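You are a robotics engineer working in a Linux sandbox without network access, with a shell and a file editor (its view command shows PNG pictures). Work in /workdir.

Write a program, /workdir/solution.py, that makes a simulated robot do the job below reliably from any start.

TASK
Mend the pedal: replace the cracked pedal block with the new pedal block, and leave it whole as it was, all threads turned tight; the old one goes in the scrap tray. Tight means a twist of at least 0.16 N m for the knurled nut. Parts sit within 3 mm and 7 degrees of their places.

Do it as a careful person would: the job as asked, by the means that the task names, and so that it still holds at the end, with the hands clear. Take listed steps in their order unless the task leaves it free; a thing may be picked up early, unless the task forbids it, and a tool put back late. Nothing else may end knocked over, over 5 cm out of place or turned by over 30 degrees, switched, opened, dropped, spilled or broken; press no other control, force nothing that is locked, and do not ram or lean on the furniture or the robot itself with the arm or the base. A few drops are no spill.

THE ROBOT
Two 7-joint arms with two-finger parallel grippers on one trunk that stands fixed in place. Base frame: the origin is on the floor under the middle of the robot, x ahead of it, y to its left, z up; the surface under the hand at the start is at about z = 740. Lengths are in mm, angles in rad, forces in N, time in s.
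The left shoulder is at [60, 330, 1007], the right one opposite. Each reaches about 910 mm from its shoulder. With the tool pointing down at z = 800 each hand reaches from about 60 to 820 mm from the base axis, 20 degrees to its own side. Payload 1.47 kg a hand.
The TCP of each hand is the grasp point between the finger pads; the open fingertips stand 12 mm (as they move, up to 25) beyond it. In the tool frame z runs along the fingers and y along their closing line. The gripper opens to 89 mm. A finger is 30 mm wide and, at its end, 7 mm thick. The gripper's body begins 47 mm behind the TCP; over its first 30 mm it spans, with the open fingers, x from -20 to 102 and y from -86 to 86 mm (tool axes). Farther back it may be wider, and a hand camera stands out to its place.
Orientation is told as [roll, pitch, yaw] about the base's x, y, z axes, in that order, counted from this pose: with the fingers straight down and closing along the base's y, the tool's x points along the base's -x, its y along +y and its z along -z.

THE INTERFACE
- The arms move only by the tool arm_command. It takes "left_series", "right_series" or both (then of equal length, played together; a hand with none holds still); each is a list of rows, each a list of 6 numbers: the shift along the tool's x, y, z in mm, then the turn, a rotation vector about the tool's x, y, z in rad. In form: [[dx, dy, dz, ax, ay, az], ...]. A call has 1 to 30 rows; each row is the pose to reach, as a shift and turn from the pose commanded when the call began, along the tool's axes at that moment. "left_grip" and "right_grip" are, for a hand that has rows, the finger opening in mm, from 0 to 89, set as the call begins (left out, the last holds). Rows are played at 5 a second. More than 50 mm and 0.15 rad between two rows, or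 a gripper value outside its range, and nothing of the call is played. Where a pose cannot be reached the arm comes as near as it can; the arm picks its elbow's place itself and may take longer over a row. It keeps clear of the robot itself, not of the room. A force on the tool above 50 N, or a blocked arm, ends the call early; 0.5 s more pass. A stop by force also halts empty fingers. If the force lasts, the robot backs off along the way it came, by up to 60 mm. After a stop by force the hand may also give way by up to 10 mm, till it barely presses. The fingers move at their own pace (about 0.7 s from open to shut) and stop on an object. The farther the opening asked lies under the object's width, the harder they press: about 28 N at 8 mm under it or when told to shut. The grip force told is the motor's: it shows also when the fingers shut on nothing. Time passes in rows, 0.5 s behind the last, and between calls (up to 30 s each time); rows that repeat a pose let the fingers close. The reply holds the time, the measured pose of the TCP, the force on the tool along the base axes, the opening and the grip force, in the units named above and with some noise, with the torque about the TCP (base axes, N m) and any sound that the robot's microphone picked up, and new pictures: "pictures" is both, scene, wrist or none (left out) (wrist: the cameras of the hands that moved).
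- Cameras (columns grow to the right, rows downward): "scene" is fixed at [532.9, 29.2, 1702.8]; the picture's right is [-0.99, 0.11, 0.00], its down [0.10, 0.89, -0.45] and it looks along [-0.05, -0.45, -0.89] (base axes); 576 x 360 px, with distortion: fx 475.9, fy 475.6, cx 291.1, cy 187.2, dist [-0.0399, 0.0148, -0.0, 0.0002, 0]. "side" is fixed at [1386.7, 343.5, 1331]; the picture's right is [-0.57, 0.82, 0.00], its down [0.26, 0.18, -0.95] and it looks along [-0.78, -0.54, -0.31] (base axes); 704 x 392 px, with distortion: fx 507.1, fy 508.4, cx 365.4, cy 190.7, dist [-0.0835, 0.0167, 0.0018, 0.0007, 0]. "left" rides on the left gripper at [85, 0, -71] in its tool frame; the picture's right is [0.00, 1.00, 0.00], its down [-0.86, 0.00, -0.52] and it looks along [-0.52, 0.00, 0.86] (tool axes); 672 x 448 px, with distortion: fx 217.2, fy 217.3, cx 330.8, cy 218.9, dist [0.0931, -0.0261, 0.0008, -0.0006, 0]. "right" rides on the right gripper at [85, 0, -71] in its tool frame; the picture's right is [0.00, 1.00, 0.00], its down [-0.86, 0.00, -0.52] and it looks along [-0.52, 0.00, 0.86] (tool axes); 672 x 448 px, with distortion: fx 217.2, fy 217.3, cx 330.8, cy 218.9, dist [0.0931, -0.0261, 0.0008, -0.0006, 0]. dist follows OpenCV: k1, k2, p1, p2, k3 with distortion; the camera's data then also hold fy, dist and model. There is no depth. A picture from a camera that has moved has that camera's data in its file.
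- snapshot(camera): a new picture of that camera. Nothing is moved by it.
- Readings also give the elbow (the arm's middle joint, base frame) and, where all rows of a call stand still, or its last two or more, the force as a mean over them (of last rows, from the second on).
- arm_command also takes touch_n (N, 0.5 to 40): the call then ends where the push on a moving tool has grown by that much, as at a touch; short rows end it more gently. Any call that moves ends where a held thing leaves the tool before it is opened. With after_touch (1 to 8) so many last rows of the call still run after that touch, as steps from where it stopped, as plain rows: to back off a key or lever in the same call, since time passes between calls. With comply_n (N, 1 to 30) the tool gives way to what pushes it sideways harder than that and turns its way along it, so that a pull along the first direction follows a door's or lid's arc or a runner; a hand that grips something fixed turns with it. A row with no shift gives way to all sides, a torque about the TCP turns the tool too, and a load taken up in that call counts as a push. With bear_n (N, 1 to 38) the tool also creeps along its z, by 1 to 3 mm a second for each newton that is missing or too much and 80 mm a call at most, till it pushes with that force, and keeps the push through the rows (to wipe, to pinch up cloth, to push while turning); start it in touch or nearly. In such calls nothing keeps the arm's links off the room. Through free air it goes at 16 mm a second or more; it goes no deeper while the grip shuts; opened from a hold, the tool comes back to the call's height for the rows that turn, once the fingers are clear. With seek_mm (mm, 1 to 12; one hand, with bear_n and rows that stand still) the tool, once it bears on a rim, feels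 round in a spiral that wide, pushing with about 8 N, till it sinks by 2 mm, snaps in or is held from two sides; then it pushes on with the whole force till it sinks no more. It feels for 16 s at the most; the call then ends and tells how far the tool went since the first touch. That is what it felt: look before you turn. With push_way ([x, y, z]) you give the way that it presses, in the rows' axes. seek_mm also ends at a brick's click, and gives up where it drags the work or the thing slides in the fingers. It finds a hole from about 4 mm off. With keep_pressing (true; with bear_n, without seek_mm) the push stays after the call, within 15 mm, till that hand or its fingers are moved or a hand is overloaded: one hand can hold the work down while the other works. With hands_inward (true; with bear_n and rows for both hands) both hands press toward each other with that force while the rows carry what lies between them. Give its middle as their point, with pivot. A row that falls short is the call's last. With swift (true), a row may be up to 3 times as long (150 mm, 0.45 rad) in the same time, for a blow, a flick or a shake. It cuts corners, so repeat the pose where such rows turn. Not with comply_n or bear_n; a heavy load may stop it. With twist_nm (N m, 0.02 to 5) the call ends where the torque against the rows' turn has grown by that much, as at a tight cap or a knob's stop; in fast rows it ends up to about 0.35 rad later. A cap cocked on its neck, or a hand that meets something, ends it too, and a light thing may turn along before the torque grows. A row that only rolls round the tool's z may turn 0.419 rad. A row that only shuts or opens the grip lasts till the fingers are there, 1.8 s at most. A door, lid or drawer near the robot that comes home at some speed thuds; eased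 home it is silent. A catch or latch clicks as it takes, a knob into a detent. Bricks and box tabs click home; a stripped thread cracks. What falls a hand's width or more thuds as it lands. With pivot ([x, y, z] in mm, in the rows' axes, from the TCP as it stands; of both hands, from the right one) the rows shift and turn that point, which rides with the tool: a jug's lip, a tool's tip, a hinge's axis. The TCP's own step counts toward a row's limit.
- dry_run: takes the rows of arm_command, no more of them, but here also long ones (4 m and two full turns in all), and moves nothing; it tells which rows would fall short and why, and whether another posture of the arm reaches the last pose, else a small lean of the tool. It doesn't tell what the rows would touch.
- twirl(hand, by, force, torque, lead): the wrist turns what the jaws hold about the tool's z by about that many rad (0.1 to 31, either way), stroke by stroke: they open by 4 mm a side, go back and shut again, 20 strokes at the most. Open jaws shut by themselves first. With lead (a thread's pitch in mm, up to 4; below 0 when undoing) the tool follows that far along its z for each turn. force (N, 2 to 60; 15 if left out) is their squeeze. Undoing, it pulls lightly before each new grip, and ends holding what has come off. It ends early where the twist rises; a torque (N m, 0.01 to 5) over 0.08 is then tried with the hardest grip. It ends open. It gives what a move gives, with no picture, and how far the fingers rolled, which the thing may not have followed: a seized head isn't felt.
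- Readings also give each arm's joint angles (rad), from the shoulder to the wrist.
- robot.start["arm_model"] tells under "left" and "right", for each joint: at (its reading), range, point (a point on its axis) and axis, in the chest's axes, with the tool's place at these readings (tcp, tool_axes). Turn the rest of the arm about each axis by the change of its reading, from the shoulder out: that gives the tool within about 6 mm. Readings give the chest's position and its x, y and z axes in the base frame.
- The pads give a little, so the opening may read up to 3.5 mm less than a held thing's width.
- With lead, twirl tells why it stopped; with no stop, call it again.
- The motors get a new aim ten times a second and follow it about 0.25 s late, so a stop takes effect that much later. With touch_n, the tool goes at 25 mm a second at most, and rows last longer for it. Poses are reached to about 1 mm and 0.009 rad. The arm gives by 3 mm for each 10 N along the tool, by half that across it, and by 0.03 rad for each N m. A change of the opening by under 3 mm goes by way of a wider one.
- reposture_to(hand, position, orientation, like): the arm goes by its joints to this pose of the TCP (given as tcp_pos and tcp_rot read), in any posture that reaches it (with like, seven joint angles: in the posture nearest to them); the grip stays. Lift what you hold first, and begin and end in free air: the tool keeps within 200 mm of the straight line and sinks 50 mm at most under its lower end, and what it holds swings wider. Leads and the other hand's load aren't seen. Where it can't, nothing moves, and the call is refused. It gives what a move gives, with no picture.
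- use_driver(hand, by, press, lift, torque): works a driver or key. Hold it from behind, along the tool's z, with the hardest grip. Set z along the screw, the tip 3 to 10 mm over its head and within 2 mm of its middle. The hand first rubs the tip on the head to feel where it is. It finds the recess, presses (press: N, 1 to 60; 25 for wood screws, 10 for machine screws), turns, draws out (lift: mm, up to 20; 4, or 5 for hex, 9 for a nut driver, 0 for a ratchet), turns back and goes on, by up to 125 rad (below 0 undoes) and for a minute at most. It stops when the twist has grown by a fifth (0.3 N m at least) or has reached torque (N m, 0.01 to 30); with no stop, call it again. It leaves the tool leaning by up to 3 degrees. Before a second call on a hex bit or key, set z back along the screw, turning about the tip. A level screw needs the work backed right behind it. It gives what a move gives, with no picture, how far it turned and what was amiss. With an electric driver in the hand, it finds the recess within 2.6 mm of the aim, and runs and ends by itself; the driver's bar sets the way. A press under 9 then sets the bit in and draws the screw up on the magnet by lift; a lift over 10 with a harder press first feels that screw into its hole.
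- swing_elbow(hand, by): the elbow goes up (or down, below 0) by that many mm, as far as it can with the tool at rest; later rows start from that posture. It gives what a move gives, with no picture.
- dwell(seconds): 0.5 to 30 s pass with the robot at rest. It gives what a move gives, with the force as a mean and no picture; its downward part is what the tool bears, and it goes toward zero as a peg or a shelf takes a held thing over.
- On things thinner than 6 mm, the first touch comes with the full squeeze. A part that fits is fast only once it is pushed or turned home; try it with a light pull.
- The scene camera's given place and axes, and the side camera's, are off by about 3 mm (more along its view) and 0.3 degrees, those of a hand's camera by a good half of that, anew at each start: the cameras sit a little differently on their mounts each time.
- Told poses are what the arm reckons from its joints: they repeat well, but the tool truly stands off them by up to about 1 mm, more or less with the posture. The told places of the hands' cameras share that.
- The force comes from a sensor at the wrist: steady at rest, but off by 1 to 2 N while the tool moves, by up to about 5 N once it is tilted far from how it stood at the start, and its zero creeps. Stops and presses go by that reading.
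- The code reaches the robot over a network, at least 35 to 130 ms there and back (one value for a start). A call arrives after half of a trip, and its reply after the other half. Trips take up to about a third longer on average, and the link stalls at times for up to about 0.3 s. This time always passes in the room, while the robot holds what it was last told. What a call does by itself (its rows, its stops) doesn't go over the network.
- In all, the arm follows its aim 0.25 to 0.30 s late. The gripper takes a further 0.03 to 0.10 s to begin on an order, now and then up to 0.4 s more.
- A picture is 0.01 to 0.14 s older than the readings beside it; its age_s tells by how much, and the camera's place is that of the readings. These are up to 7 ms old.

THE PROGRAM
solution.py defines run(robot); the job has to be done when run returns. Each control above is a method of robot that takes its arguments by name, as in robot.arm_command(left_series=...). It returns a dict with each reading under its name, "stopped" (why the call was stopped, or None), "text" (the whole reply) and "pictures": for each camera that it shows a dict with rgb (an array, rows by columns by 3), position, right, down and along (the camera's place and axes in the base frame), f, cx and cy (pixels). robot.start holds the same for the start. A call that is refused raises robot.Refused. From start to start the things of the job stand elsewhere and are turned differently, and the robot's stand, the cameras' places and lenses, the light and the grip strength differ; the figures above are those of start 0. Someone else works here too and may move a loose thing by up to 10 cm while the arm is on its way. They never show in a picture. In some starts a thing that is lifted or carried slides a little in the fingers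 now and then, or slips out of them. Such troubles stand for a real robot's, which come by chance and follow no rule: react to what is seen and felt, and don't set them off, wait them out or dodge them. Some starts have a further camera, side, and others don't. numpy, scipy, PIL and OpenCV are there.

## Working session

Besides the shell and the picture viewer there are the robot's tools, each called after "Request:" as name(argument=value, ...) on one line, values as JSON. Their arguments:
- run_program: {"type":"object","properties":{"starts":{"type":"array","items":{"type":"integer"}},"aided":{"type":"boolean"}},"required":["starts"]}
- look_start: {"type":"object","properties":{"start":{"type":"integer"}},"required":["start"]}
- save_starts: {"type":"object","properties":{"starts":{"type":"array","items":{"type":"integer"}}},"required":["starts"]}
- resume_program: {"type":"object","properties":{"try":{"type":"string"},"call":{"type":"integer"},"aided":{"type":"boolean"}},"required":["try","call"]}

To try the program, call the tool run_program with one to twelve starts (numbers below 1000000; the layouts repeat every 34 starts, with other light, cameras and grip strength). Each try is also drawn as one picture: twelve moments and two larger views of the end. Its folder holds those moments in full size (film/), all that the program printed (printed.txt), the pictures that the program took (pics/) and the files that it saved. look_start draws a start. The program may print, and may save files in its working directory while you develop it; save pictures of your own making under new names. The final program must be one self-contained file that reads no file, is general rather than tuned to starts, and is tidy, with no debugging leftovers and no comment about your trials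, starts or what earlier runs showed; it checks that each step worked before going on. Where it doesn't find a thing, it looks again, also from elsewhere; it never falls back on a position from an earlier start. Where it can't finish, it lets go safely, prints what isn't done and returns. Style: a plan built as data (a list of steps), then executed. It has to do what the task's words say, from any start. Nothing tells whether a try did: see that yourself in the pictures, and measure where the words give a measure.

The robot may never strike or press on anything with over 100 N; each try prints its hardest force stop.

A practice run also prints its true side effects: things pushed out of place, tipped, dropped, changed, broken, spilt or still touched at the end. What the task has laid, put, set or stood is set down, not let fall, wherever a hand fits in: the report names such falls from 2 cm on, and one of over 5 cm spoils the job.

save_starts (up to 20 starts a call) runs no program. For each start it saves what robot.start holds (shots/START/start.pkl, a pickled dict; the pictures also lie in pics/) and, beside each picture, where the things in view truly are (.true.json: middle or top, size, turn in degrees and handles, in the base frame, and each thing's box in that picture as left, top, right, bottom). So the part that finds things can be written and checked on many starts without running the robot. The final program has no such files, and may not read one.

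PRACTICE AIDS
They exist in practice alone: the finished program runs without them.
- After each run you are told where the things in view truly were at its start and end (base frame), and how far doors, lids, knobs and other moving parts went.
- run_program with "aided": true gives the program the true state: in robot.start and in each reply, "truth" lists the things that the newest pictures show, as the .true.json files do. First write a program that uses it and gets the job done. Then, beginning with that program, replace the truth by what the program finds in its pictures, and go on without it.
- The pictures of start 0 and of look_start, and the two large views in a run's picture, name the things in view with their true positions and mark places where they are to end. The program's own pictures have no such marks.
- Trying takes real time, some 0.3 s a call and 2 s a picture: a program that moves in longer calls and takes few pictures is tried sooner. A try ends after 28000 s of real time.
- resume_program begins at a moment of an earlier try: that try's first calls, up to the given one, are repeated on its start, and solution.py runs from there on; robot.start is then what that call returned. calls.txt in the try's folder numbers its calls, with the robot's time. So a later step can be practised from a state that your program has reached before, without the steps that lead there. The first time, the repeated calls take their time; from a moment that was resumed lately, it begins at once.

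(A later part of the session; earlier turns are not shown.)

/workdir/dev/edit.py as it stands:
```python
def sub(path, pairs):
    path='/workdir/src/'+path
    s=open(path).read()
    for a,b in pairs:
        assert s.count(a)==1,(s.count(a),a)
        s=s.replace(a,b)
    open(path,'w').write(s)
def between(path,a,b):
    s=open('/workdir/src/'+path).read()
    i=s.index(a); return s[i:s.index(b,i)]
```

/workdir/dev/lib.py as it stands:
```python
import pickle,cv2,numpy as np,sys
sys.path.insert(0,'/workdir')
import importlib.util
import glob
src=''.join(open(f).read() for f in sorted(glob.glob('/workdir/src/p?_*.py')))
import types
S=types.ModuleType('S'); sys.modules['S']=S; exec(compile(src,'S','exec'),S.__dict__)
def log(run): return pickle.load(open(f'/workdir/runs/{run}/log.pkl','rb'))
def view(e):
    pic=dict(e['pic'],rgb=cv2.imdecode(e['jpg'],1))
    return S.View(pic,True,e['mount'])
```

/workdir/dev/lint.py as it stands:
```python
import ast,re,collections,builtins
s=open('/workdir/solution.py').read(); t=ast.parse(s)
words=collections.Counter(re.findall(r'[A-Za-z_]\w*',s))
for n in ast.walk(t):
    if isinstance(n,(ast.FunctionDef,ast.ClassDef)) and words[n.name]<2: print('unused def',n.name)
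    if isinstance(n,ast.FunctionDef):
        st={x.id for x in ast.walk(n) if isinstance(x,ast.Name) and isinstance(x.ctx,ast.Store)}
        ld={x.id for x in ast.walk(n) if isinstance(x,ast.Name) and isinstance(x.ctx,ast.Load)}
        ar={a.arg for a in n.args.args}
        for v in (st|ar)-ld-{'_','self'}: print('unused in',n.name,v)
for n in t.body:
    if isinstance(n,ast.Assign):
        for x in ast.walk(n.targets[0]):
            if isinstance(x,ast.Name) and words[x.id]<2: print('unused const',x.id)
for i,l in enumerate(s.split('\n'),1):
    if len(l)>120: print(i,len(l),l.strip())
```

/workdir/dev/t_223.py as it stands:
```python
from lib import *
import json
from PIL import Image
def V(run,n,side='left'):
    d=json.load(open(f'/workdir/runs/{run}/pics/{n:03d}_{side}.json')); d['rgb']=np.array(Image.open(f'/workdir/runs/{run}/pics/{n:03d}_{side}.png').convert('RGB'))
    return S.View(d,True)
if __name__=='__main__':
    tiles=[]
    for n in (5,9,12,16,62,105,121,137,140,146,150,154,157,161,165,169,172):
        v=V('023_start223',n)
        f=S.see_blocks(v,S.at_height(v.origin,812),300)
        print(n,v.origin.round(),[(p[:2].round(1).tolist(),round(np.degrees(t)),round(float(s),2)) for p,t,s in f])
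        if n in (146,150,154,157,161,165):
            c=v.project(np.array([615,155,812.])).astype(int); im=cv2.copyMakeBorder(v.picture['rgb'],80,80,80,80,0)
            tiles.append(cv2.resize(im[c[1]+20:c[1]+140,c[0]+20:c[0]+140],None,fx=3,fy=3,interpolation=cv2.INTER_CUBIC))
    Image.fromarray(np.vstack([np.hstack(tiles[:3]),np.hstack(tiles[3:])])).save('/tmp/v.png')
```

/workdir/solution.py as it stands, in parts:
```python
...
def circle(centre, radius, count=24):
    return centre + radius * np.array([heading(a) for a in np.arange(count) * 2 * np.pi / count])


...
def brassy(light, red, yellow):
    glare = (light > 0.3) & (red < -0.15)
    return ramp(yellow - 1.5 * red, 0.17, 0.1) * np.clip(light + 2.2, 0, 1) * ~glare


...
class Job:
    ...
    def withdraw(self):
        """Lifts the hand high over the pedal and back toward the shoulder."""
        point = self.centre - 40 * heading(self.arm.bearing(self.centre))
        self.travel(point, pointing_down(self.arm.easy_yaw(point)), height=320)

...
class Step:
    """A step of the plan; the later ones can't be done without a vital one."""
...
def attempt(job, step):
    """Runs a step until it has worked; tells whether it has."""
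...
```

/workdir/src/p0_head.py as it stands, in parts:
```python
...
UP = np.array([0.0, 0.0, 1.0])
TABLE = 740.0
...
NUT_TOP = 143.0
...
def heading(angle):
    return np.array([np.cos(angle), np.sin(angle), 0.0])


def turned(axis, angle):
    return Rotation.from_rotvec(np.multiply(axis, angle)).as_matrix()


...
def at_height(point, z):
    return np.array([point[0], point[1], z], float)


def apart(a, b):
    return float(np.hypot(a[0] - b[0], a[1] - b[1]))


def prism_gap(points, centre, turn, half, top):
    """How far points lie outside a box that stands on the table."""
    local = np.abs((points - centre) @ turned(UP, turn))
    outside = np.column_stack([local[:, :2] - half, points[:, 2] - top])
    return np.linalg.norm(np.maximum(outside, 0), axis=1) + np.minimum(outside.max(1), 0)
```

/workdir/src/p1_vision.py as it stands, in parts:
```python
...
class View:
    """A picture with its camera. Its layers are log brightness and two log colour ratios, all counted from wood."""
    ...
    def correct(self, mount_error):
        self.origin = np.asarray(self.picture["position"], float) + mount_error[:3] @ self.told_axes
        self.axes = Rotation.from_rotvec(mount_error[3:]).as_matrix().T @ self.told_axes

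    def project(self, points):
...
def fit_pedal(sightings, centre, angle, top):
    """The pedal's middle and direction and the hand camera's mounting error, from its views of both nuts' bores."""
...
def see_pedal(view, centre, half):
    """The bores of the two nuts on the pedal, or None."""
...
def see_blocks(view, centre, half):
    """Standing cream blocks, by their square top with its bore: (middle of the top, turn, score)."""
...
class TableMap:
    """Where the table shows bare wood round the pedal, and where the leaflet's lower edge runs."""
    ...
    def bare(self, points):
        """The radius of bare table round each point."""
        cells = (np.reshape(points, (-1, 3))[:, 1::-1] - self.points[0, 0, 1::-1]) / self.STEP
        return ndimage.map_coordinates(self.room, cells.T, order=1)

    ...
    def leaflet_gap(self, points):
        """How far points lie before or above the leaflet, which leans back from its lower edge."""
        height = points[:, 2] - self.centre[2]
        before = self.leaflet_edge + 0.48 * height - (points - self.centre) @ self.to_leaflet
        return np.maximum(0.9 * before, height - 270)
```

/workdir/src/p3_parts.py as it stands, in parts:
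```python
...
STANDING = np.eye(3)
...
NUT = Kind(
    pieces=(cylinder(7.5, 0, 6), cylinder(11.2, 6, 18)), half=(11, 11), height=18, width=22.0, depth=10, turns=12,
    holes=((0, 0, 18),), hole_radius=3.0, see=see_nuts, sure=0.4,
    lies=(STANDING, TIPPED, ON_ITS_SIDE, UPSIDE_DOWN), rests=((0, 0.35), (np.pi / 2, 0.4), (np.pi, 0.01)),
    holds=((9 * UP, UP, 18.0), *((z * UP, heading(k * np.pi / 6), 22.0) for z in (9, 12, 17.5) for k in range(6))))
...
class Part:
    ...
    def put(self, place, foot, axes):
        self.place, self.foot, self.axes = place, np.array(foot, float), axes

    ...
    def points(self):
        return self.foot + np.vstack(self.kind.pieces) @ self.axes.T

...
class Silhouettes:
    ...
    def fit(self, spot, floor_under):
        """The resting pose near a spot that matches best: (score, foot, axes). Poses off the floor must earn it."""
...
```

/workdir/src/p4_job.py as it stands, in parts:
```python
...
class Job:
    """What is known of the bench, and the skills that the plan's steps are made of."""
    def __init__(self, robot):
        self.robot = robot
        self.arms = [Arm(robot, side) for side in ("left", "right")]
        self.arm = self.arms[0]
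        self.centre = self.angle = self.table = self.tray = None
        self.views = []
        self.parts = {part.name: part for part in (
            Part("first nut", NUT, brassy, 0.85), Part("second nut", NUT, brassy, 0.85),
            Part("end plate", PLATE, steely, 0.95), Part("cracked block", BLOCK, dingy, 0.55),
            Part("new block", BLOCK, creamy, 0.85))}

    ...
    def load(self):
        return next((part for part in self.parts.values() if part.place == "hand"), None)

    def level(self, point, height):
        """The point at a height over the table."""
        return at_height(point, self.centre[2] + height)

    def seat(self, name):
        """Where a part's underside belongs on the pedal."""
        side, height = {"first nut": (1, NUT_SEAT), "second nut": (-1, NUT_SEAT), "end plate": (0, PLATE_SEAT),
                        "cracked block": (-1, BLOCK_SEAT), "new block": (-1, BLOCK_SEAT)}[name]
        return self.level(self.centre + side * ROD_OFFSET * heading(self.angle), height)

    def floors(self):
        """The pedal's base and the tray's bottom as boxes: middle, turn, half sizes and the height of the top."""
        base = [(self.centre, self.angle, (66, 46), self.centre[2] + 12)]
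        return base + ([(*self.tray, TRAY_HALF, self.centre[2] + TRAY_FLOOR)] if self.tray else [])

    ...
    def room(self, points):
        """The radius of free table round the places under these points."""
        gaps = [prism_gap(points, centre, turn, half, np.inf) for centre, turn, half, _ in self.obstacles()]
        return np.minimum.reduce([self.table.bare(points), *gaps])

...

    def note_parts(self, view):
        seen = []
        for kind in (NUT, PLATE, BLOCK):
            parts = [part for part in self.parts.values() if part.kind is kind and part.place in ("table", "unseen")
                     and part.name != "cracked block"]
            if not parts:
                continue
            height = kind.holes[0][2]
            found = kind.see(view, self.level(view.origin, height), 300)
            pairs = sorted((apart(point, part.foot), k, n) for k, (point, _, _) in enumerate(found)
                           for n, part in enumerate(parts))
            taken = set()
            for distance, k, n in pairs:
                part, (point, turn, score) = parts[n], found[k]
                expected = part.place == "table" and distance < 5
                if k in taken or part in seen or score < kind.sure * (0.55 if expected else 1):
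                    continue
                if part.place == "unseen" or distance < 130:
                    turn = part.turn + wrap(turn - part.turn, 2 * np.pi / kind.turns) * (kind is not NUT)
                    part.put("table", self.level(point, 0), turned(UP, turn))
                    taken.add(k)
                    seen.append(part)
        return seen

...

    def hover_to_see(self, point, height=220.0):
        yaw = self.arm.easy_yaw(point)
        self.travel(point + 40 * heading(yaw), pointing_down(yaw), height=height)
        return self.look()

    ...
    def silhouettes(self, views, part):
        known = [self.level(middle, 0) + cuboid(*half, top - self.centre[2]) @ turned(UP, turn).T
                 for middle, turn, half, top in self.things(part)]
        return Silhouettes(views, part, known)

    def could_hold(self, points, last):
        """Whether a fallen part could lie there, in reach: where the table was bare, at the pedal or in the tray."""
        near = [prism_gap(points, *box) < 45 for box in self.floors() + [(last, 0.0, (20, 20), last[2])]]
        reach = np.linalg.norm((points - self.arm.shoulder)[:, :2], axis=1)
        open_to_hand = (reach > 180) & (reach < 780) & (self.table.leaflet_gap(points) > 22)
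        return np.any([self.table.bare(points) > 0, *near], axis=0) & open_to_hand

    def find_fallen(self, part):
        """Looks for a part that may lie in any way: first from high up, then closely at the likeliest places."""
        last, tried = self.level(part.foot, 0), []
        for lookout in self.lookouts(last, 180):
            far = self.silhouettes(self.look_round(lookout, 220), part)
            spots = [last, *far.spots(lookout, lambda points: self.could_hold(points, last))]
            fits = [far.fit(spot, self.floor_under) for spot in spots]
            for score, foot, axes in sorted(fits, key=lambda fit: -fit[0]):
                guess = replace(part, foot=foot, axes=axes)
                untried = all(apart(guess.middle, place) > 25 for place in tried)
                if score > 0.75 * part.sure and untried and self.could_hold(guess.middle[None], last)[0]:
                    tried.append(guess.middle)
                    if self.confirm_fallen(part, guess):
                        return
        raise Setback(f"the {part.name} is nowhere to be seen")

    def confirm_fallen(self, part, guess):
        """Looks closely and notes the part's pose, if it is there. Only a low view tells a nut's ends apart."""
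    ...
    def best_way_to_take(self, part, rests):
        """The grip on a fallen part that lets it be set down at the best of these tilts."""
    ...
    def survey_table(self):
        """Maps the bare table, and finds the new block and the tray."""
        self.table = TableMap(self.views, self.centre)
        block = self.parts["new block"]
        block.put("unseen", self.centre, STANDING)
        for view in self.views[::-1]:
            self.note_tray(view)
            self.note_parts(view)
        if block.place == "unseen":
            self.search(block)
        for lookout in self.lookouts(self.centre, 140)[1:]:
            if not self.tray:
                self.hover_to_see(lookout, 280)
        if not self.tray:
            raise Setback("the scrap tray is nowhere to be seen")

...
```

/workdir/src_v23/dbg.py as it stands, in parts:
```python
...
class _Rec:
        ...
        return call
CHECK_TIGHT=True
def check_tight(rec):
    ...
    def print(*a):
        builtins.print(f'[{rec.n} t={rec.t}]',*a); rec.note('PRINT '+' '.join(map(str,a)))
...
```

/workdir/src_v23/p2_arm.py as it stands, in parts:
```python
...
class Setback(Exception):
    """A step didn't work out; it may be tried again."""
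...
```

Request:
run_program(starts=[223,228,229,230,231,232,233,234,235,236,237,238])

```text
start 223: the program ran to its end; ended at 593 s after 262 calls; force stops 0; side effects: none; picture: runs/024_start223/film.png
truly, at the start (base frame, mm): pedal block middle [653.0, 30.0, 826.0], turned -135.0 degrees; pedal block middle [615.0, 155.0, 776.0], turned -48.0 degrees; pedal barrel middle [629.0, 7.0, 825.0], turned -135.0 degrees; pedal end plate middle [629.0, 7.0, 870.0], turned -135.0 degrees; knurled nut middle [653.0, 30.0, 874.0], turned -135.0 degrees; knurled nut middle [606.0, -16.0, 874.0], turned -135.0 degrees; cracked pedal block middle [606.0, -16.0, 826.0], turned -135.0 degrees; scrap tray top [447.0, -37.0, 744.0], turned -110.0 degrees; scrap tray middle [447.0, -37.0, 755.0], turned -110.0 degrees
truly, at the end (base frame, mm): pedal block middle [653.0, 30.0, 826.0], turned -135.0 degrees; pedal block middle [606.0, -17.0, 826.0], turned -45.0 degrees; pedal barrel middle [629.0, 7.0, 825.0], turned -135.0 degrees; pedal end plate middle [629.0, 7.0, 870.0], turned -135.0 degrees; knurled nut middle [653.0, 30.0, 874.0], turned -78.0 degrees; knurled nut middle [606.0, -16.0, 874.0], turned 9.0 degrees; cracked pedal block middle [443.0, -36.0, 780.0], turned 79.0 degrees; scrap tray top [447.0, -37.0, 744.0], turned -110.0 degrees; leaflet middle [777.0, -86.0, 873.0], turned -138.0 degrees; scrap tray middle [447.0, -37.0, 755.0], turned -110.0 degrees; saddle washer middle [803.0, 284.0, 758.0], turned -135.0 degrees
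The pedal is mended, and the cracked block is in the scrap tray.

start 228: the program ran to its end; ended at 940 s after 476 calls; force stops 0; side effects: none; picture: runs/024_start228/film.png
truly, at the start (base frame, mm): pedal block middle [617.0, 66.0, 826.0], turned -135.0 degrees; pedal block middle [689.0, 190.0, 776.0], turned 0.0 degrees; pedal barrel middle [594.0, 42.0, 825.0], turned -135.0 degrees; pedal end plate middle [594.0, 42.0, 870.0], turned -135.0 degrees; knurled nut middle [617.0, 66.0, 874.0], turned -135.0 degrees; knurled nut middle [571.0, 19.0, 874.0], turned -135.0 degrees; cracked pedal block middle [571.0, 19.0, 826.0], turned -135.0 degrees; scrap tray top [458.0, -38.0, 744.0], turned -136.0 degrees; scrap tray middle [458.0, -38.0, 755.0], turned -136.0 degrees; leaflet middle [718.0, -91.0, 873.0], turned -132.0 degrees
truly, at the end (base frame, mm): pedal block middle [617.0, 66.0, 826.0], turned -135.0 degrees; pedal block middle [571.0, 19.0, 826.0], turned 45.0 degrees; pedal barrel middle [594.0, 42.0, 825.0], turned -135.0 degrees; pedal end plate middle [594.0, 42.0, 870.0], turned -135.0 degrees; knurled nut middle [617.0, 66.0, 874.0], turned 9.0 degrees; knurled nut middle [571.0, 19.0, 874.0], turned -172.0 degrees; cracked pedal block middle [452.0, -45.0, 780.0], turned 136.0 degrees; scrap tray top [458.0, -38.0, 744.0], turned -136.0 degrees; leaflet middle [718.0, -91.0, 873.0], turned -132.0 degrees; scrap tray middle [458.0, -38.0, 755.0], turned -136.0 degrees; saddle washer middle [767.0, 319.0, 758.0], turned -135.0 degrees
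screw on the second nut: the second nut has left the fingers
screw on the second nut: the second nut has left the fingers
The pedal is mended, and the cracked block is in the scrap tray.

start 229: the program ran to its end; ended at 486 s after 264 calls; force stops 0; side effects: none; picture: runs/024_start229/film.png
truly, at the start (base frame, mm): pedal block middle [582.0, 172.0, 826.0], turned -135.0 degrees; pedal block middle [593.0, 427.0, 776.0], turned 161.0 degrees; pedal barrel middle [559.0, 148.0, 825.0], turned -135.0 degrees; pedal end plate middle [559.0, 148.0, 870.0], turned -135.0 degrees; knurled nut middle [582.0, 172.0, 874.0], turned -135.0 degrees; knurled nut middle [535.0, 125.0, 874.0], turned -135.0 degrees; cracked pedal block middle [535.0, 125.0, 826.0], turned -135.0 degrees; scrap tray top [405.0, 64.0, 744.0], turned -147.0 degrees; scrap tray middle [405.0, 64.0, 755.0], turned -147.0 degrees
truly, at the end (base frame, mm): pedal block middle [582.0, 172.0, 826.0], turned -135.0 degrees; pedal block middle [593.0, 427.0, 776.0], turned 161.0 degrees; pedal barrel middle [559.0, 148.0, 825.0], turned -135.0 degrees; pedal end plate middle [655.0, 281.0, 748.0], turned -95.0 degrees; knurled nut middle [474.0, 233.0, 749.0], turned 15.0 degrees; knurled nut middle [535.0, 281.0, 749.0], turned 62.0 degrees; cracked pedal block middle [409.0, 47.0, 780.0], turned 141.0 degrees; scrap tray top [405.0, 64.0, 744.0], turned -147.0 degrees; scrap tray middle [405.0, 64.0, 755.0], turned -147.0 degrees; leaflet middle [717.0, 48.0, 873.0], turned -133.0 degrees
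put on the new block: the new block stands where the hand can't take it as usual
put on the new block: the hand has no way to the new block
put on the new block: the new block is nowhere to be seen
put on the new block: the new block is nowhere to be seen
put on the new block: the new block is nowhere to be seen
put on the new block: the new block is nowhere to be seen
Not done: put on the new block; put on the end plate; screw on the second nut; screw on the first nut; tighten the first nut; tighten the second nut; check the pedal; lift the hand clear

start 230: the program ran to its end; ended at 1013 s after 569 calls; force stops 0; side effects: none; picture: runs/024_start230/film.png
truly, at the start (base frame, mm): pedal block middle [617.0, 66.0, 826.0], turned -135.0 degrees; pedal block middle [607.0, 149.0, 776.0], turned 165.0 degrees; pedal barrel middle [594.0, 42.0, 825.0], turned -135.0 degrees; pedal end plate middle [594.0, 42.0, 870.0], turned -135.0 degrees; knurled nut middle [617.0, 66.0, 874.0], turned -135.0 degrees; knurled nut middle [571.0, 19.0, 874.0], turned -135.0 degrees; cracked pedal block middle [571.0, 19.0, 826.0], turned -135.0 degrees; scrap tray top [396.0, -4.0, 744.0], turned -130.0 degrees; scrap tray middle [396.0, -4.0, 755.0], turned -130.0 degrees
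truly, at the end (base frame, mm): pedal block middle [617.0, 66.0, 826.0], turned -135.0 degrees; pedal block middle [570.0, 19.0, 826.0], turned 135.0 degrees; pedal barrel middle [594.0, 42.0, 825.0], turned -135.0 degrees; pedal end plate middle [594.0, 42.0, 870.0], turned -135.0 degrees; knurled nut middle [487.0, 102.0, 749.0], turned -135.0 degrees; knurled nut middle [778.0, 142.0, 751.0], turned -148.0 degrees; cracked pedal block middle [411.0, -17.0, 780.0], turned 135.0 degrees; scrap tray top [396.0, -4.0, 744.0], turned -130.0 degrees; scrap tray middle [396.0, -4.0, 755.0], turned -130.0 degrees; leaflet middle [749.0, -52.0, 873.0], turned -132.0 degrees
screw on the second nut: the second nut has left the fingers
screw on the second nut: the fingers missed the second nut
screw on the second nut: the second nut is nowhere to be seen
screw on the second nut: the second nut is nowhere to be seen
screw on the second nut: the second nut is nowhere to be seen
screw on the second nut: the second nut is nowhere to be seen
Not done: screw on the second nut; screw on the first nut; tighten the first nut; tighten the second nut; check the pedal; lift the hand clear

start 231: the program ran to its end; ended at 923 s after 473 calls; force stops 0; side effects: none; picture: runs/024_start231/film.png
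truly, at the start (base frame, mm): pedal block middle [540.0, 533.0, 826.0], turned -90.0 degrees; pedal block middle [462.0, 598.0, 776.0], turned -119.0 degrees; pedal barrel middle [540.0, 500.0, 825.0], turned -90.0 degrees; pedal end plate middle [540.0, 500.0, 870.0], turned -90.0 degrees; knurled nut middle [540.0, 533.0, 874.0], turned -90.0 degrees; knurled nut middle [540.0, 467.0, 874.0], turned -90.0 degrees; cracked pedal block middle [540.0, 467.0, 826.0], turned -90.0 degrees; scrap tray top [492.0, 327.0, 744.0], turned -102.0 degrees; scrap tray middle [492.0, 327.0, 755.0], turned -102.0 degrees
truly, at the end (base frame, mm): pedal block middle [540.0, 533.0, 826.0], turned -90.0 degrees; pedal block middle [540.0, 467.0, 826.0], turned -90.0 degrees; pedal barrel middle [540.0, 500.0, 825.0], turned -90.0 degrees; pedal end plate middle [540.0, 500.0, 870.0], turned -90.0 degrees; knurled nut middle [540.0, 533.0, 874.0], turned -80.0 degrees; knurled nut middle [540.0, 467.0, 874.0], turned -96.0 degrees; cracked pedal block middle [486.0, 326.0, 780.0], turned 165.0 degrees; scrap tray top [492.0, 327.0, 744.0], turned -102.0 degrees; leaflet middle [732.0, 499.0, 873.0], turned -86.0 degrees; scrap tray middle [492.0, 327.0, 755.0], turned -102.0 degrees
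screw on the second nut: the second nut has left the fingers
screw on the first nut: the first nut has left the fingers
The pedal is mended, and the cracked block is in the scrap tray.

start 232: the program ran to its end; ended at 688 s after 319 calls; force stops 0; side effects: none; picture: runs/024_start232/film.png
truly, at the start (base frame, mm): pedal block middle [582.0, 101.0, 826.0], turned -135.0 degrees; pedal block middle [626.0, 173.0, 776.0], turned -150.0 degrees; pedal barrel middle [559.0, 78.0, 825.0], turned -135.0 degrees; pedal end plate middle [559.0, 78.0, 870.0], turned -135.0 degrees; knurled nut middle [582.0, 101.0, 874.0], turned -135.0 degrees; knurled nut middle [535.0, 54.0, 874.0], turned -135.0 degrees; cracked pedal block middle [535.0, 54.0, 826.0], turned -135.0 degrees; scrap tray top [408.0, 15.0, 744.0], turned -125.0 degrees; scrap tray middle [408.0, 15.0, 755.0], turned -125.0 degrees
truly, at the end (base frame, mm): pedal block middle [582.0, 101.0, 826.0], turned -135.0 degrees; pedal block middle [536.0, 55.0, 826.0], turned -134.0 degrees; pedal barrel middle [559.0, 78.0, 825.0], turned -135.0 degrees; pedal end plate middle [559.0, 77.0, 870.0], turned -135.0 degrees; knurled nut middle [582.0, 101.0, 874.0], turned 75.0 degrees; knurled nut middle [535.0, 54.0, 874.0], turned 96.0 degrees; cracked pedal block middle [406.0, 9.0, 780.0], turned 65.0 degrees; scrap tray top [408.0, 15.0, 744.0], turned -125.0 degrees; leaflet middle [729.0, -43.0, 873.0], turned -136.0 degrees; scrap tray middle [408.0, 15.0, 755.0], turned -125.0 degrees; saddle washer middle [732.0, 354.0, 758.0], turned -135.0 degrees
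take off the second nut: the second nut has left the fingers
take off the end plate: the end plate has left the fingers
The pedal is mended, and the cracked block is in the scrap tray.

start 233: the program ran to its end; ended at 796 s after 334 calls; force stops 0; side effects: none; picture: runs/024_start233/film.png
truly, at the start (base frame, mm): pedal block middle [582.0, 101.0, 826.0], turned -135.0 degrees; pedal block middle [590.0, 219.0, 776.0], turned -10.0 degrees; pedal barrel middle [559.0, 78.0, 825.0], turned -135.0 degrees; pedal end plate middle [559.0, 78.0, 870.0], turned -135.0 degrees; knurled nut middle [582.0, 101.0, 874.0], turned -135.0 degrees; knurled nut middle [535.0, 54.0, 874.0], turned -135.0 degrees; cracked pedal block middle [535.0, 54.0, 826.0], turned -135.0 degrees; scrap tray top [383.0, 47.0, 744.0], turned -163.0 degrees; scrap tray middle [383.0, 47.0, 755.0], turned -163.0 degrees
truly, at the end (base frame, mm): pedal block middle [582.0, 101.0, 826.0], turned -135.0 degrees; pedal block middle [535.0, 55.0, 826.0], turned 45.0 degrees; pedal barrel middle [559.0, 78.0, 825.0], turned -135.0 degrees; pedal end plate middle [559.0, 78.0, 870.0], turned -136.0 degrees; knurled nut middle [582.0, 101.0, 874.0], turned -8.0 degrees; knurled nut middle [535.0, 54.0, 874.0], turned 5.0 degrees; cracked pedal block middle [370.0, 65.0, 780.0], turned 111.0 degrees; scrap tray top [383.0, 47.0, 744.0], turned -163.0 degrees; leaflet middle [707.0, -56.0, 873.0], turned -135.0 degrees; scrap tray middle [383.0, 47.0, 755.0], turned -163.0 degrees; saddle washer middle [732.0, 354.0, 758.0], turned -135.0 degrees
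The pedal is mended, and the cracked block is in the scrap tray.

start 234: the program ran to its end; ended at 635 s after 298 calls; force stops 0; side effects: none; picture: runs/024_start234/film.png
truly, at the start (base frame, mm): pedal block middle [582.0, 101.0, 826.0], turned -135.0 degrees; pedal block middle [551.0, 242.0, 776.0], turned 160.0 degrees; pedal barrel middle [559.0, 78.0, 825.0], turned -135.0 degrees; pedal end plate middle [559.0, 78.0, 870.0], turned -135.0 degrees; knurled nut middle [582.0, 101.0, 874.0], turned -135.0 degrees; knurled nut middle [535.0, 54.0, 874.0], turned -135.0 degrees; cracked pedal block middle [535.0, 54.0, 826.0], turned -135.0 degrees; scrap tray top [437.0, 9.0, 744.0], turned -134.0 degrees; scrap tray middle [437.0, 9.0, 755.0], turned -134.0 degrees; leaflet middle [664.0, -59.0, 873.0], turned -134.0 degrees
truly, at the end (base frame, mm): pedal block middle [582.0, 101.0, 826.0], turned -135.0 degrees; pedal block middle [536.0, 54.0, 826.0], turned -135.0 degrees; pedal barrel middle [559.0, 78.0, 825.0], turned -135.0 degrees; pedal end plate middle [559.0, 78.0, 870.0], turned -135.0 degrees; knurled nut middle [582.0, 101.0, 874.0], turned 44.0 degrees; knurled nut middle [535.0, 54.0, 874.0], turned 62.0 degrees; cracked pedal block middle [433.0, 5.0, 780.0], turned 139.0 degrees; scrap tray top [437.0, 9.0, 744.0], turned -134.0 degrees; leaflet middle [664.0, -59.0, 873.0], turned -134.0 degrees; scrap tray middle [437.0, 9.0, 755.0], turned -134.0 degrees; saddle washer middle [732.0, 354.0, 758.0], turned -135.0 degrees
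put on the new block: the new block has left the fingers
The pedal is mended, and the cracked block is in the scrap tray.

start 235: the program ran to its end; ended at 768 s after 328 calls; force stops 0; side effects: none; picture: runs/024_start235/film.png
truly, at the start (base frame, mm): pedal block middle [653.0, 30.0, 826.0], turned -135.0 degrees; pedal block middle [554.0, -38.0, 776.0], turned 7.0 degrees; pedal barrel middle [629.0, 7.0, 825.0], turned -135.0 degrees; pedal end plate middle [629.0, 7.0, 870.0], turned -135.0 degrees; knurled nut middle [653.0, 30.0, 874.0], turned -135.0 degrees; knurled nut middle [606.0, -16.0, 874.0], turned -135.0 degrees; cracked pedal block middle [606.0, -16.0, 826.0], turned -135.0 degrees; scrap tray top [484.0, -95.0, 744.0], turned -135.0 degrees; scrap tray middle [484.0, -95.0, 755.0], turned -135.0 degrees
truly, at the end (base frame, mm): pedal block middle [653.0, 30.0, 826.0], turned -135.0 degrees; pedal block middle [606.0, -17.0, 826.0], turned 45.0 degrees; pedal barrel middle [629.0, 7.0, 825.0], turned -135.0 degrees; pedal end plate middle [629.0, 6.0, 870.0], turned -135.0 degrees; knurled nut middle [653.0, 30.0, 874.0], turned 9.0 degrees; knurled nut middle [606.0, -16.0, 874.0], turned -2.0 degrees; cracked pedal block middle [476.0, -105.0, 780.0], turned 134.0 degrees; scrap tray top [484.0, -96.0, 744.0], turned -135.0 degrees; leaflet middle [729.0, -146.0, 873.0], turned -137.0 degrees; scrap tray middle [484.0, -96.0, 755.0], turned -135.0 degrees; saddle washer middle [803.0, 284.0, 758.0], turned -135.0 degrees
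The pedal is mended, and the cracked block is in the scrap tray.

start 236: the program ran to its end; ended at 578 s after 264 calls; force stops 0; side effects: none; picture: runs/024_start236/film.png
truly, at the start (base frame, mm): pedal block middle [582.0, 101.0, 826.0], turned -135.0 degrees; pedal block middle [457.0, 162.0, 776.0], turned -130.0 degrees; pedal barrel middle [559.0, 78.0, 825.0], turned -135.0 degrees; pedal end plate middle [559.0, 78.0, 870.0], turned -135.0 degrees; knurled nut middle [582.0, 101.0, 874.0], turned -135.0 degrees; knurled nut middle [535.0, 54.0, 874.0], turned -135.0 degrees; cracked pedal block middle [535.0, 54.0, 826.0], turned -135.0 degrees; scrap tray top [400.0, -23.0, 744.0], turned -140.0 degrees; scrap tray middle [400.0, -23.0, 755.0], turned -140.0 degrees; leaflet middle [720.0, -15.0, 873.0], turned -136.0 degrees
truly, at the end (base frame, mm): pedal block middle [582.0, 101.0, 826.0], turned -135.0 degrees; pedal block middle [535.0, 54.0, 826.0], turned -135.0 degrees; pedal barrel middle [559.0, 78.0, 825.0], turned -135.0 degrees; pedal end plate middle [559.0, 77.0, 870.0], turned -135.0 degrees; knurled nut middle [582.0, 101.0, 874.0], turned 78.0 degrees; knurled nut middle [535.0, 54.0, 874.0], turned 62.0 degrees; cracked pedal block middle [387.0, -22.0, 780.0], turned 133.0 degrees; scrap tray top [400.0, -23.0, 744.0], turned -140.0 degrees; leaflet middle [720.0, -15.0, 873.0], turned -136.0 degrees; scrap tray middle [400.0, -23.0, 755.0], turned -140.0 degrees; saddle washer middle [732.0, 354.0, 758.0], turned -135.0 degrees
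The pedal is mended, and the cracked block is in the scrap tray.

start 237: the program ran to its end; ended at 844 s after 370 calls; force stops 0; side effects: none; picture: runs/024_start237/film.png
truly, at the start (base frame, mm): pedal block middle [617.0, 66.0, 826.0], turned -135.0 degrees; pedal block middle [547.0, 149.0, 776.0], turned -3.0 degrees; pedal barrel middle [594.0, 42.0, 825.0], turned -135.0 degrees; pedal end plate middle [594.0, 42.0, 870.0], turned -135.0 degrees; knurled nut middle [617.0, 66.0, 874.0], turned -135.0 degrees; knurled nut middle [571.0, 19.0, 874.0], turned -135.0 degrees; cracked pedal block middle [571.0, 19.0, 826.0], turned -135.0 degrees; scrap tray top [411.0, -24.0, 744.0], turned -134.0 degrees; scrap tray middle [411.0, -24.0, 755.0], turned -134.0 degrees
truly, at the end (base frame, mm): pedal block middle [617.0, 66.0, 826.0], turned -135.0 degrees; pedal block middle [571.0, 19.0, 826.0], turned 46.0 degrees; pedal barrel middle [594.0, 42.0, 825.0], turned -135.0 degrees; pedal end plate middle [594.0, 42.0, 870.0], turned -135.0 degrees; knurled nut middle [617.0, 66.0, 874.0], turned -143.0 degrees; knurled nut middle [571.0, 19.0, 874.0], turned 38.0 degrees; cracked pedal block middle [408.0, -24.0, 780.0], turned 134.0 degrees; scrap tray top [411.0, -24.0, 744.0], turned -134.0 degrees; leaflet middle [726.0, -91.0, 873.0], turned -130.0 degrees; scrap tray middle [411.0, -24.0, 755.0], turned -134.0 degrees; saddle washer middle [767.0, 319.0, 758.0], turned -135.0 degrees
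The pedal is mended, and the cracked block is in the scrap tray.

start 238: the program ran to its end; ended at 595 s after 265 calls; force stops 0; side effects: none; picture: runs/024_start238/film.png
truly, at the start (base frame, mm): pedal block middle [533.0, -440.0, 826.0], turned 180.0 degrees; pedal block middle [667.0, -391.0, 776.0], turned -19.0 degrees; pedal barrel middle [500.0, -440.0, 825.0], turned -180.0 degrees; pedal end plate middle [500.0, -440.0, 870.0], turned 180.0 degrees; knurled nut middle [533.0, -440.0, 874.0], turned -180.0 degrees; knurled nut middle [467.0, -440.0, 874.0], turned -180.0 degrees; cracked pedal block middle [467.0, -440.0, 826.0], turned 180.0 degrees; scrap tray top [352.0, -359.0, 744.0], turned -176.0 degrees; leaflet middle [508.0, -618.0, 873.0], turned 176.0 degrees; scrap tray middle [352.0, -359.0, 755.0], turned -176.0 degrees
truly, at the end (base frame, mm): pedal block middle [533.0, -440.0, 826.0], turned -180.0 degrees; pedal block middle [466.0, -440.0, 826.0], turned 0.0 degrees; pedal barrel middle [500.0, -440.0, 825.0], turned -180.0 degrees; pedal end plate middle [500.0, -439.0, 870.0], turned -180.0 degrees; knurled nut middle [533.0, -440.0, 874.0], turned 167.0 degrees; knurled nut middle [467.0, -440.0, 874.0], turned 143.0 degrees; cracked pedal block middle [345.0, -356.0, 780.0], turned -171.0 degrees; scrap tray top [352.0, -359.0, 744.0], turned -176.0 degrees; leaflet middle [508.0, -618.0, 873.0], turned 176.0 degrees; scrap tray middle [352.0, -359.0, 755.0], turned -176.0 degrees
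The pedal is mended, and the cracked block is in the scrap tray.
```

```bash
cd /workdir/dev && ls ../runs/024_start229/pics | grep png | tr '\n' ' ' | cut -c1-400; echo; cat > t_229.py <<'EOF'
from t_223 import *
import os,re
run='024_start229'
ns=sorted(int(f[:3]) for f in os.listdir(f'/workdir/runs/{run}/pics') if f.endswith('left.png'))[1:5]
vs=[V(run,n) for n in ns]; c=np.array([559,148,740.])
T=S.TableMap(vs,c); print(ns,T.to_leaflet,T.leaflet_edge,T.leaflet_gap(np.array([[593,427,740.]])),T.bare(np.array([593,427,740.])))
m=cv2.cvtColor(np.uint8(np.clip(T.room*3,0,255)),cv2.COLOR_GRAY2RGB)
g=T.leaflet_gap(T.points.reshape(-1,3)).reshape(T.room.shape); m[np.abs(g)<2]=(255,0,0)
m=cv2.resize(m[::-1],(448,448))
Image.fromarray(np.hstack([vs[0].picture['rgb'],m])).save('/tmp/v.png')
EOF
python t_229.py
```

```text
000_left.png 000_right.png 000_scene.png 000_side.png 005_left.png 009_left.png 012_left.png 015_left.png 061_left.png 105_left.png 122_left.png 139_left.png 141_left.png 148_left.png 152_left.png 156_left.png 159_left.png 162_left.png 166_left.png 169_left.png 172_left.png 176_left.png 179_left.png 182_left.png 186_left.png 189_left.png 192_left.png 195_left.png 199_left.png 202_left.png 205_left

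[5, 9, 12, 15] [ 0.72030428 -0.69365824  0.        ] 86.0 [229.53627209] [0.]
```

View /tmp/v.png

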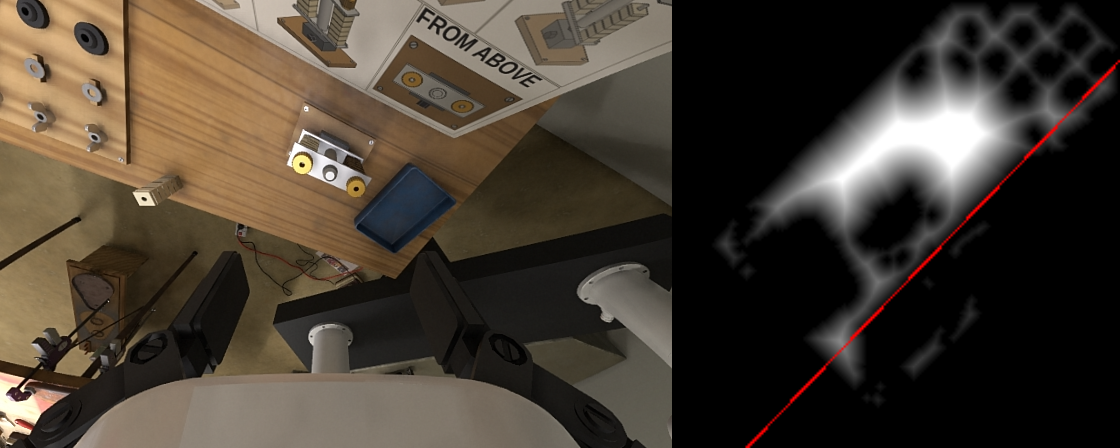

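```bash
cd /workdir/dev && cat > t_229b.py <<'EOF'
from t_223 import *
run='024_start229'
for n in (15,12,9,5,61,105,122,139,141,148,152,156,159):
    v=V(run,n); f=S.see_blocks(v,S.at_height(v.origin,812),300)
    print(n,v.origin.round(),[(p[:2].round().tolist(),round(float(s),2)) for p,t,s in f if s>0.38])
EOF
python t_229b.py
```

```text
15 [ 622.  209. 1006.] []
12 [ 622.   89. 1007.] []
9 [ 500.   89. 1006.] [([673.0, -24.0], 0.43), ([667.0, -31.0], 0.41)]
5 [ 640.  118. 1110.] [([658.0, 18.0], 0.43), ([649.0, 8.0], 0.53), ([650.0, 4.0], 0.39), ([597.0, -46.0], 0.43)]
61 [ 557.  256. 1005.] []
105 [ 613.  314. 1005.] [([594.0, 426.0], 0.99)]
122 [ 739.  272. 1002.] [([597.0, 425.0], 1.02), ([463.0, 281.0], 0.45)]
139 [ 474.   -8. 1040.] [([614.0, 236.0], 0.99)]
141 [475.  -8. 939.] [([309.0, 69.0], 0.48), ([322.0, 55.0], 0.47), ([372.0, 141.0], 0.42)]
148 [475.  -7. 998.] []
152 [ 454.  -38. 1032.] []
156 [ 592.  -36. 1032.] [([588.0, -44.0], 0.47), ([637.0, 7.0], 0.41), ([595.0, -36.0], 0.41), ([663.0, 33.0], 0.53), ([580.0, 226.0], 0.47)]
159 [ 544.   96. 1032.] [([625.0, -38.0], 0.44), ([662.0, -12.0], 0.46)]
```

```bash
cd /workdir/dev && cat > t_230.py <<'EOF'
from t_223 import *
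import os
run='024_start230'
ns=sorted(int(f[:3]) for f in os.listdir(f'/workdir/runs/{run}/pics') if f.endswith('left.png'))
P=np.array([778,142,751.]); tiles=[]
sel=[n for n in ns if n>175][:24]
for n in sel:
    v=V(run,n); c=v.project(P).astype(int); print(n,v.origin.round().astype(int).tolist(),end='; ')
    im=cv2.copyMakeBorder(v.picture['rgb'],200,200,200,200,0); c=np.clip(c,-150,[822,598])
    t=cv2.resize(im[c[1]+155:c[1]+245,c[0]+155:c[0]+245],(180,180),interpolation=cv2.INTER_CUBIC)
    cv2.putText(t,str(n),(3,14),0,0.5,(255,0,255),1); tiles.append(t)
Image.fromarray(np.vstack([np.hstack(tiles[i:i+6]) for i in range(0,24,6)])).save('/tmp/v.png')
EOF
python t_230.py
```

```text
178 [713, 286, 841]; 199 [786, 169, 997]; 201 [786, 170, 879]; 205 [786, 170, 844]; 220 [506, -34, 1031]; 223 [643, -24, 1031]; 227 [589, 103, 1031]; 232 [425, 46, 877]; 239 [563, 64, 922]; 245 [502, 188, 877]; 252 [290, 25, 889]; 258 [429, 12, 889]; 264 [395, 147, 889]; 270 [597, 113, 1030]; 273 [726, 164, 1031]; 276 [637, 269, 1031]; 280 [380, -154, 1030]; 283 [514, -185, 1030]; 286 [500, -46, 1031]; 292 [238, -17, 889]; 298 [372, -54, 888]; 304 [365, 84, 889]; 310 [352, 59, 1031]; 313 [490, 69, 1031]; 
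```

View /tmp/v.png

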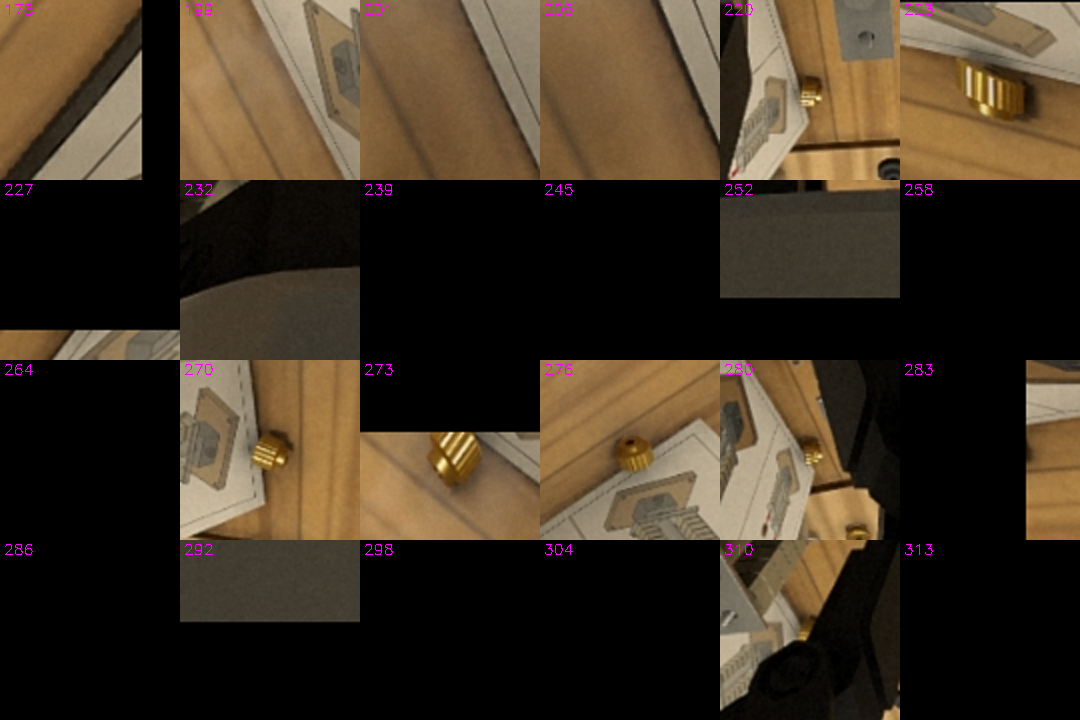

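```bash
cd /workdir && cp -r src src_v24 && cat > /tmp/e.py <<'EOF'
import sys; sys.path.insert(0,'dev')
from edit import sub, between
sub('p4_job.py',[('''        self.views = []
        self.parts =''','''        self.views, self.guesses = [], 0
        self.parts ='''),
('''            found = kind.see(view, self.level(view.origin, height), 300)
            pairs = sorted((apart(point, part.foot), k, n) for k, (point, _, _) in enumerate(found)
                           for n, part in enumerate(parts))
            taken = set()
            for distance, k, n in pairs:
                part, (point, turn, score) = parts[n], found[k]
                expected =''','''            found = [find for find in kind.see(view, self.level(view.origin, height), 300) if self.has_footing(find[0])]
            pairs = sorted((apart(point, part.foot) + 150 * (part.place == "unseen") * max(1.5 - score, 0), k, n)
                           for k, (point, _, score) in enumerate(found) for n, part in enumerate(parts))
            taken = set()
            for _, k, n in pairs:
                part, (point, turn, score) = parts[n], found[k]
                distance = apart(point, part.foot)
                expected ='''),
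('''    def note_parts(self, view):
''','''    def has_footing(self, point):
        """Whether a part could stand on the table there; the pedal and the leaflet's drawings look much like parts."""
        foot = self.level(point, 0)[None]
        return min(self.table.leaflet_gap(foot)[0], prism_gap(foot, *self.floors()[0])[0]) > 3

    def note_parts(self, view):
'''),
('''    def hover_to_see(self''','''    def new_guess(self):
        """A place to begin a search from: the pedal's at first, then ever other ones round it."""
        self.guesses += 1
        return self.centre + 100 * (self.guesses > 1) * heading(2.4 * self.guesses)

    def hover_to_see(self'''),
('''        open_to_hand = (reach > 180) & (reach < 780) & (self.table.leaflet_gap(points) > 22)
        return np.any([self.table.bare(points) > 0, *near], axis=0) & open_to_hand
''','''        open_to_hand = (reach > 180) & (reach < 800) & (self.table.leaflet_gap(points) > 5)
        bare = [self.table.bare(points - back * self.table.to_leaflet) > 0 for back in (0, 16)]
        return np.any(bare + near, axis=0) & open_to_hand
'''),
('''        raise Setback(f"the {part.name} is nowhere to be seen")

    def confirm''','''        part.put("unseen", self.new_guess(), STANDING)
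        raise Setback(f"the {part.name} is nowhere to be seen")

    def confirm'''),
('''        block.put("unseen", self.centre, STANDING)
''','''        block.put("unseen", self.new_guess(), STANDING)
''')])
EOF
python /tmp/e.py && ./build.sh final && python dev/lint.py
cat > dev/resume_lib.py <<'EOF'


# ======== development only: rebuild the job's state from an earlier try ========
import json, os
from PIL import Image
def old_view(run,n,side):
    d=json.load(open(f'/workdir/runs/{run}/pics/{n:03d}_{side}.json')); d['rgb']=np.array(Image.open(f'/workdir/runs/{run}/pics/{n:03d}_{side}.png').convert('RGB'))
    return View(d,True)
def restore(job,run,side,centre,angle,tray,parts):
    ns=sorted(int(f[:3]) for f in os.listdir(f'/workdir/runs/{run}/pics') if f.endswith(side+'.png'))[1:5]
    job.arm=job.arms[side=='right']; job.views=[old_view(run,n,side) for n in ns]; job.centre=np.array(centre,float); job.angle=angle
    s=[]
    for v in job.views[1:]:
        b=see_pedal(v,job.level(job.centre,NUT_TOP),60)
        if b is not None: s.append((v,b[np.argsort(b@heading(angle))]))
    m,job.angle,job.arm.mount_error,_=fit_pedal(s,job.centre,angle,TABLE+NUT_TOP); job.centre=at_height(m,TABLE)
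    for v in job.views: v.correct(job.arm.mount_error)
    job.table=TableMap(job.views,job.centre); job.tray=(at_height(tray,TABLE),np.radians(tray[2])); job.guesses=1
    for n,(place,foot) in parts.items():
        job.parts[n].put(place,job.seat(n) if foot is None else foot,turned(UP,job.angle))
EOF
cat > dev/t_230b.py <<'EOF'
from lib import *
exec(open('/workdir/dev/resume_lib.py').read(),S.__dict__)
import time
class R:
    start=pickle.load(open('/workdir/shots/26/start.pkl','rb')); Refused=Exception
j=S.Job(R()); run='024_start230'
S.restore(j,run,'left',(594,42,740),np.radians(45),(396,-4,-130),{'first nut':('table',(487,102,740)),'second nut':('lost',(571,19,740)),'end plate':('pedal',None),'new block':('pedal',None),'cracked block':('tray',(411,-17,744))})
part=j.parts['second nut']; P=np.array([[778,142,751.]]); last=part.foot
print(j.centre,j.table.leaflet_edge,j.table.to_leaflet,j.table.leaflet_gap(P),j.could_hold(P,last))
for ns in ((220,223,227),(270,273,276),(280,283,286)):
    vs=[S.old_view(run,n,'left') for n in ns]
    for v in vs: v.correct(j.arm.mount_error)
    look=j.level(np.mean([v.origin for v in vs],0),0); far=j.silhouettes(vs,part)
    spots=[last,*far.spots(look,lambda p:j.could_hold(p,last))]
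    fits=sorted((far.fit(s,j.floor_under) for s in spots),key=lambda f:-f[0])
    print(ns,[(round(float(s),2),(f+9*a[:,2]).round().astype(int).tolist(),round(np.degrees(np.arccos(a[2,2].clip(-1,1))))) for s,f,a in fits[:5]])
    s,f,a=fits[0]
    if S.apart(f,P[0])<20:
        g=S.replace(part,foot=f,axes=a); c,way=j.best_way_to_take(g,S.NUT.rests); print(' way',c,way and (way[0][0].round(),way[0][1][:,2].round(2)))
EOF
cd dev && time python t_230b.py
```

```text
1706 ../solution.py
unused in pedal_candidates score
[594.14215233  42.62964222 740.        ] 84.0 [ 0.74965071 -0.66183367  0.        ] [15.49573339] [ True]
(220, 223, 227) [(0.75, [775, 138, 751], 90), (0.72, [363, 67, 756], 49), (0.71, [487, 103, 749], 0), (0.45, [406, -76, 756], 49), (0.39, [409, 166, 751], 90)]
 way 256.86928796568606 (array([765., 151., 771.]), array([ 0.25, -0.25, -0.94]))
(270, 273, 276) [(1.29, [778, 141, 751], 90), (0.5, [492, 104, 751], 90), (0.39, [392, 46, 756], 49), (0.39, [402, -77, 756], 35), (0.28, [355, -33, 756], 49)]
 way 318.0074341561641 (array([768., 160., 770.]), array([ 0.1 , -0.15, -0.98]))
(280, 283, 286) [(0.82, [319, 12, 756], 49), (0.82, [359, 61, 756], 49), (0.54, [407, 51, 755], 90), (0.51, [487, 101, 749], 0), (0.43, [445, 21, 756], 49)]
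real	0m29.985s
user	0m30.061s
sys	0m0.072s
```

```bash
cd /workdir && cat > dev/resume230.py <<'EOF'
def run(robot):
    st=dict(robot.start); ref=pickle.load(open('/workdir/shots/26/start.pkl','rb'))
    for k in ('arm_model','chest position','chest axes'): st.setdefault(k,ref[k])
    robot.start.update(st)
    job=Job(robot)
    restore(job,'024_start230','left',(594,42,740),np.radians(45),(396,-4,-130),{'first nut':('table',(487,102,740)),'second nut':('lost',(571,19,740)),'end plate':('pedal',None),'new block':('pedal',None),'cracked block':('tray',(411,-17,744))})
    attempt(job,Step('stand it up',Job.put_by,(job.parts['second nut'],)))
    print({n:(p.place,p.foot.round()) for n,p in job.parts.items()}); job.withdraw(); job.arm.look()
EOF
cat src/p?_*.py dev/resume_lib.py dev/resume230.py src/dbg.py > solution.py; sed -i 's/^CHECK_TIGHT=True/CHECK_TIGHT=False/' solution.py; sed -n '212,221p' runs/024_start230/calls.txt | tr '\n' ';'
cd dev; cat > t_230c.py <<'EOF'
from t_223 import *
run='024_start230'; tiles=[]
for n,P in ((252,(363,67)),(264,(363,67)),(292,(319,12)),(304,(319,12))):
    v=V(run,n); c=v.project(np.array([*P,750.])).astype(int); im=v.picture['rgb'].copy(); cv2.circle(im,tuple(map(int,c)),22,(255,0,255),1)
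    m=np.uint8(127+127*S.brassy(*np.moveaxis(v.layers,-1,0)))
    t=np.vstack([im[:385],cv2.cvtColor(m,cv2.COLOR_GRAY2RGB)]); tiles.append(cv2.resize(t,None,fx=0.45,fy=0.45,interpolation=cv2.INTER_AREA))
Image.fromarray(np.hstack(tiles)).save('/tmp/v.png')
EOF
python t_230c.py
```

```text
212 397.1 s arm_command;213 398.9 s arm_command;214 398.9 s snapshot;215 400.8 s arm_command;216 402.4 s arm_command;217 403.2 s arm_command;218 405.4 s arm_command;219 407.0 s arm_command;220 407.0 s snapshot;221 408.8 s arm_command;
```

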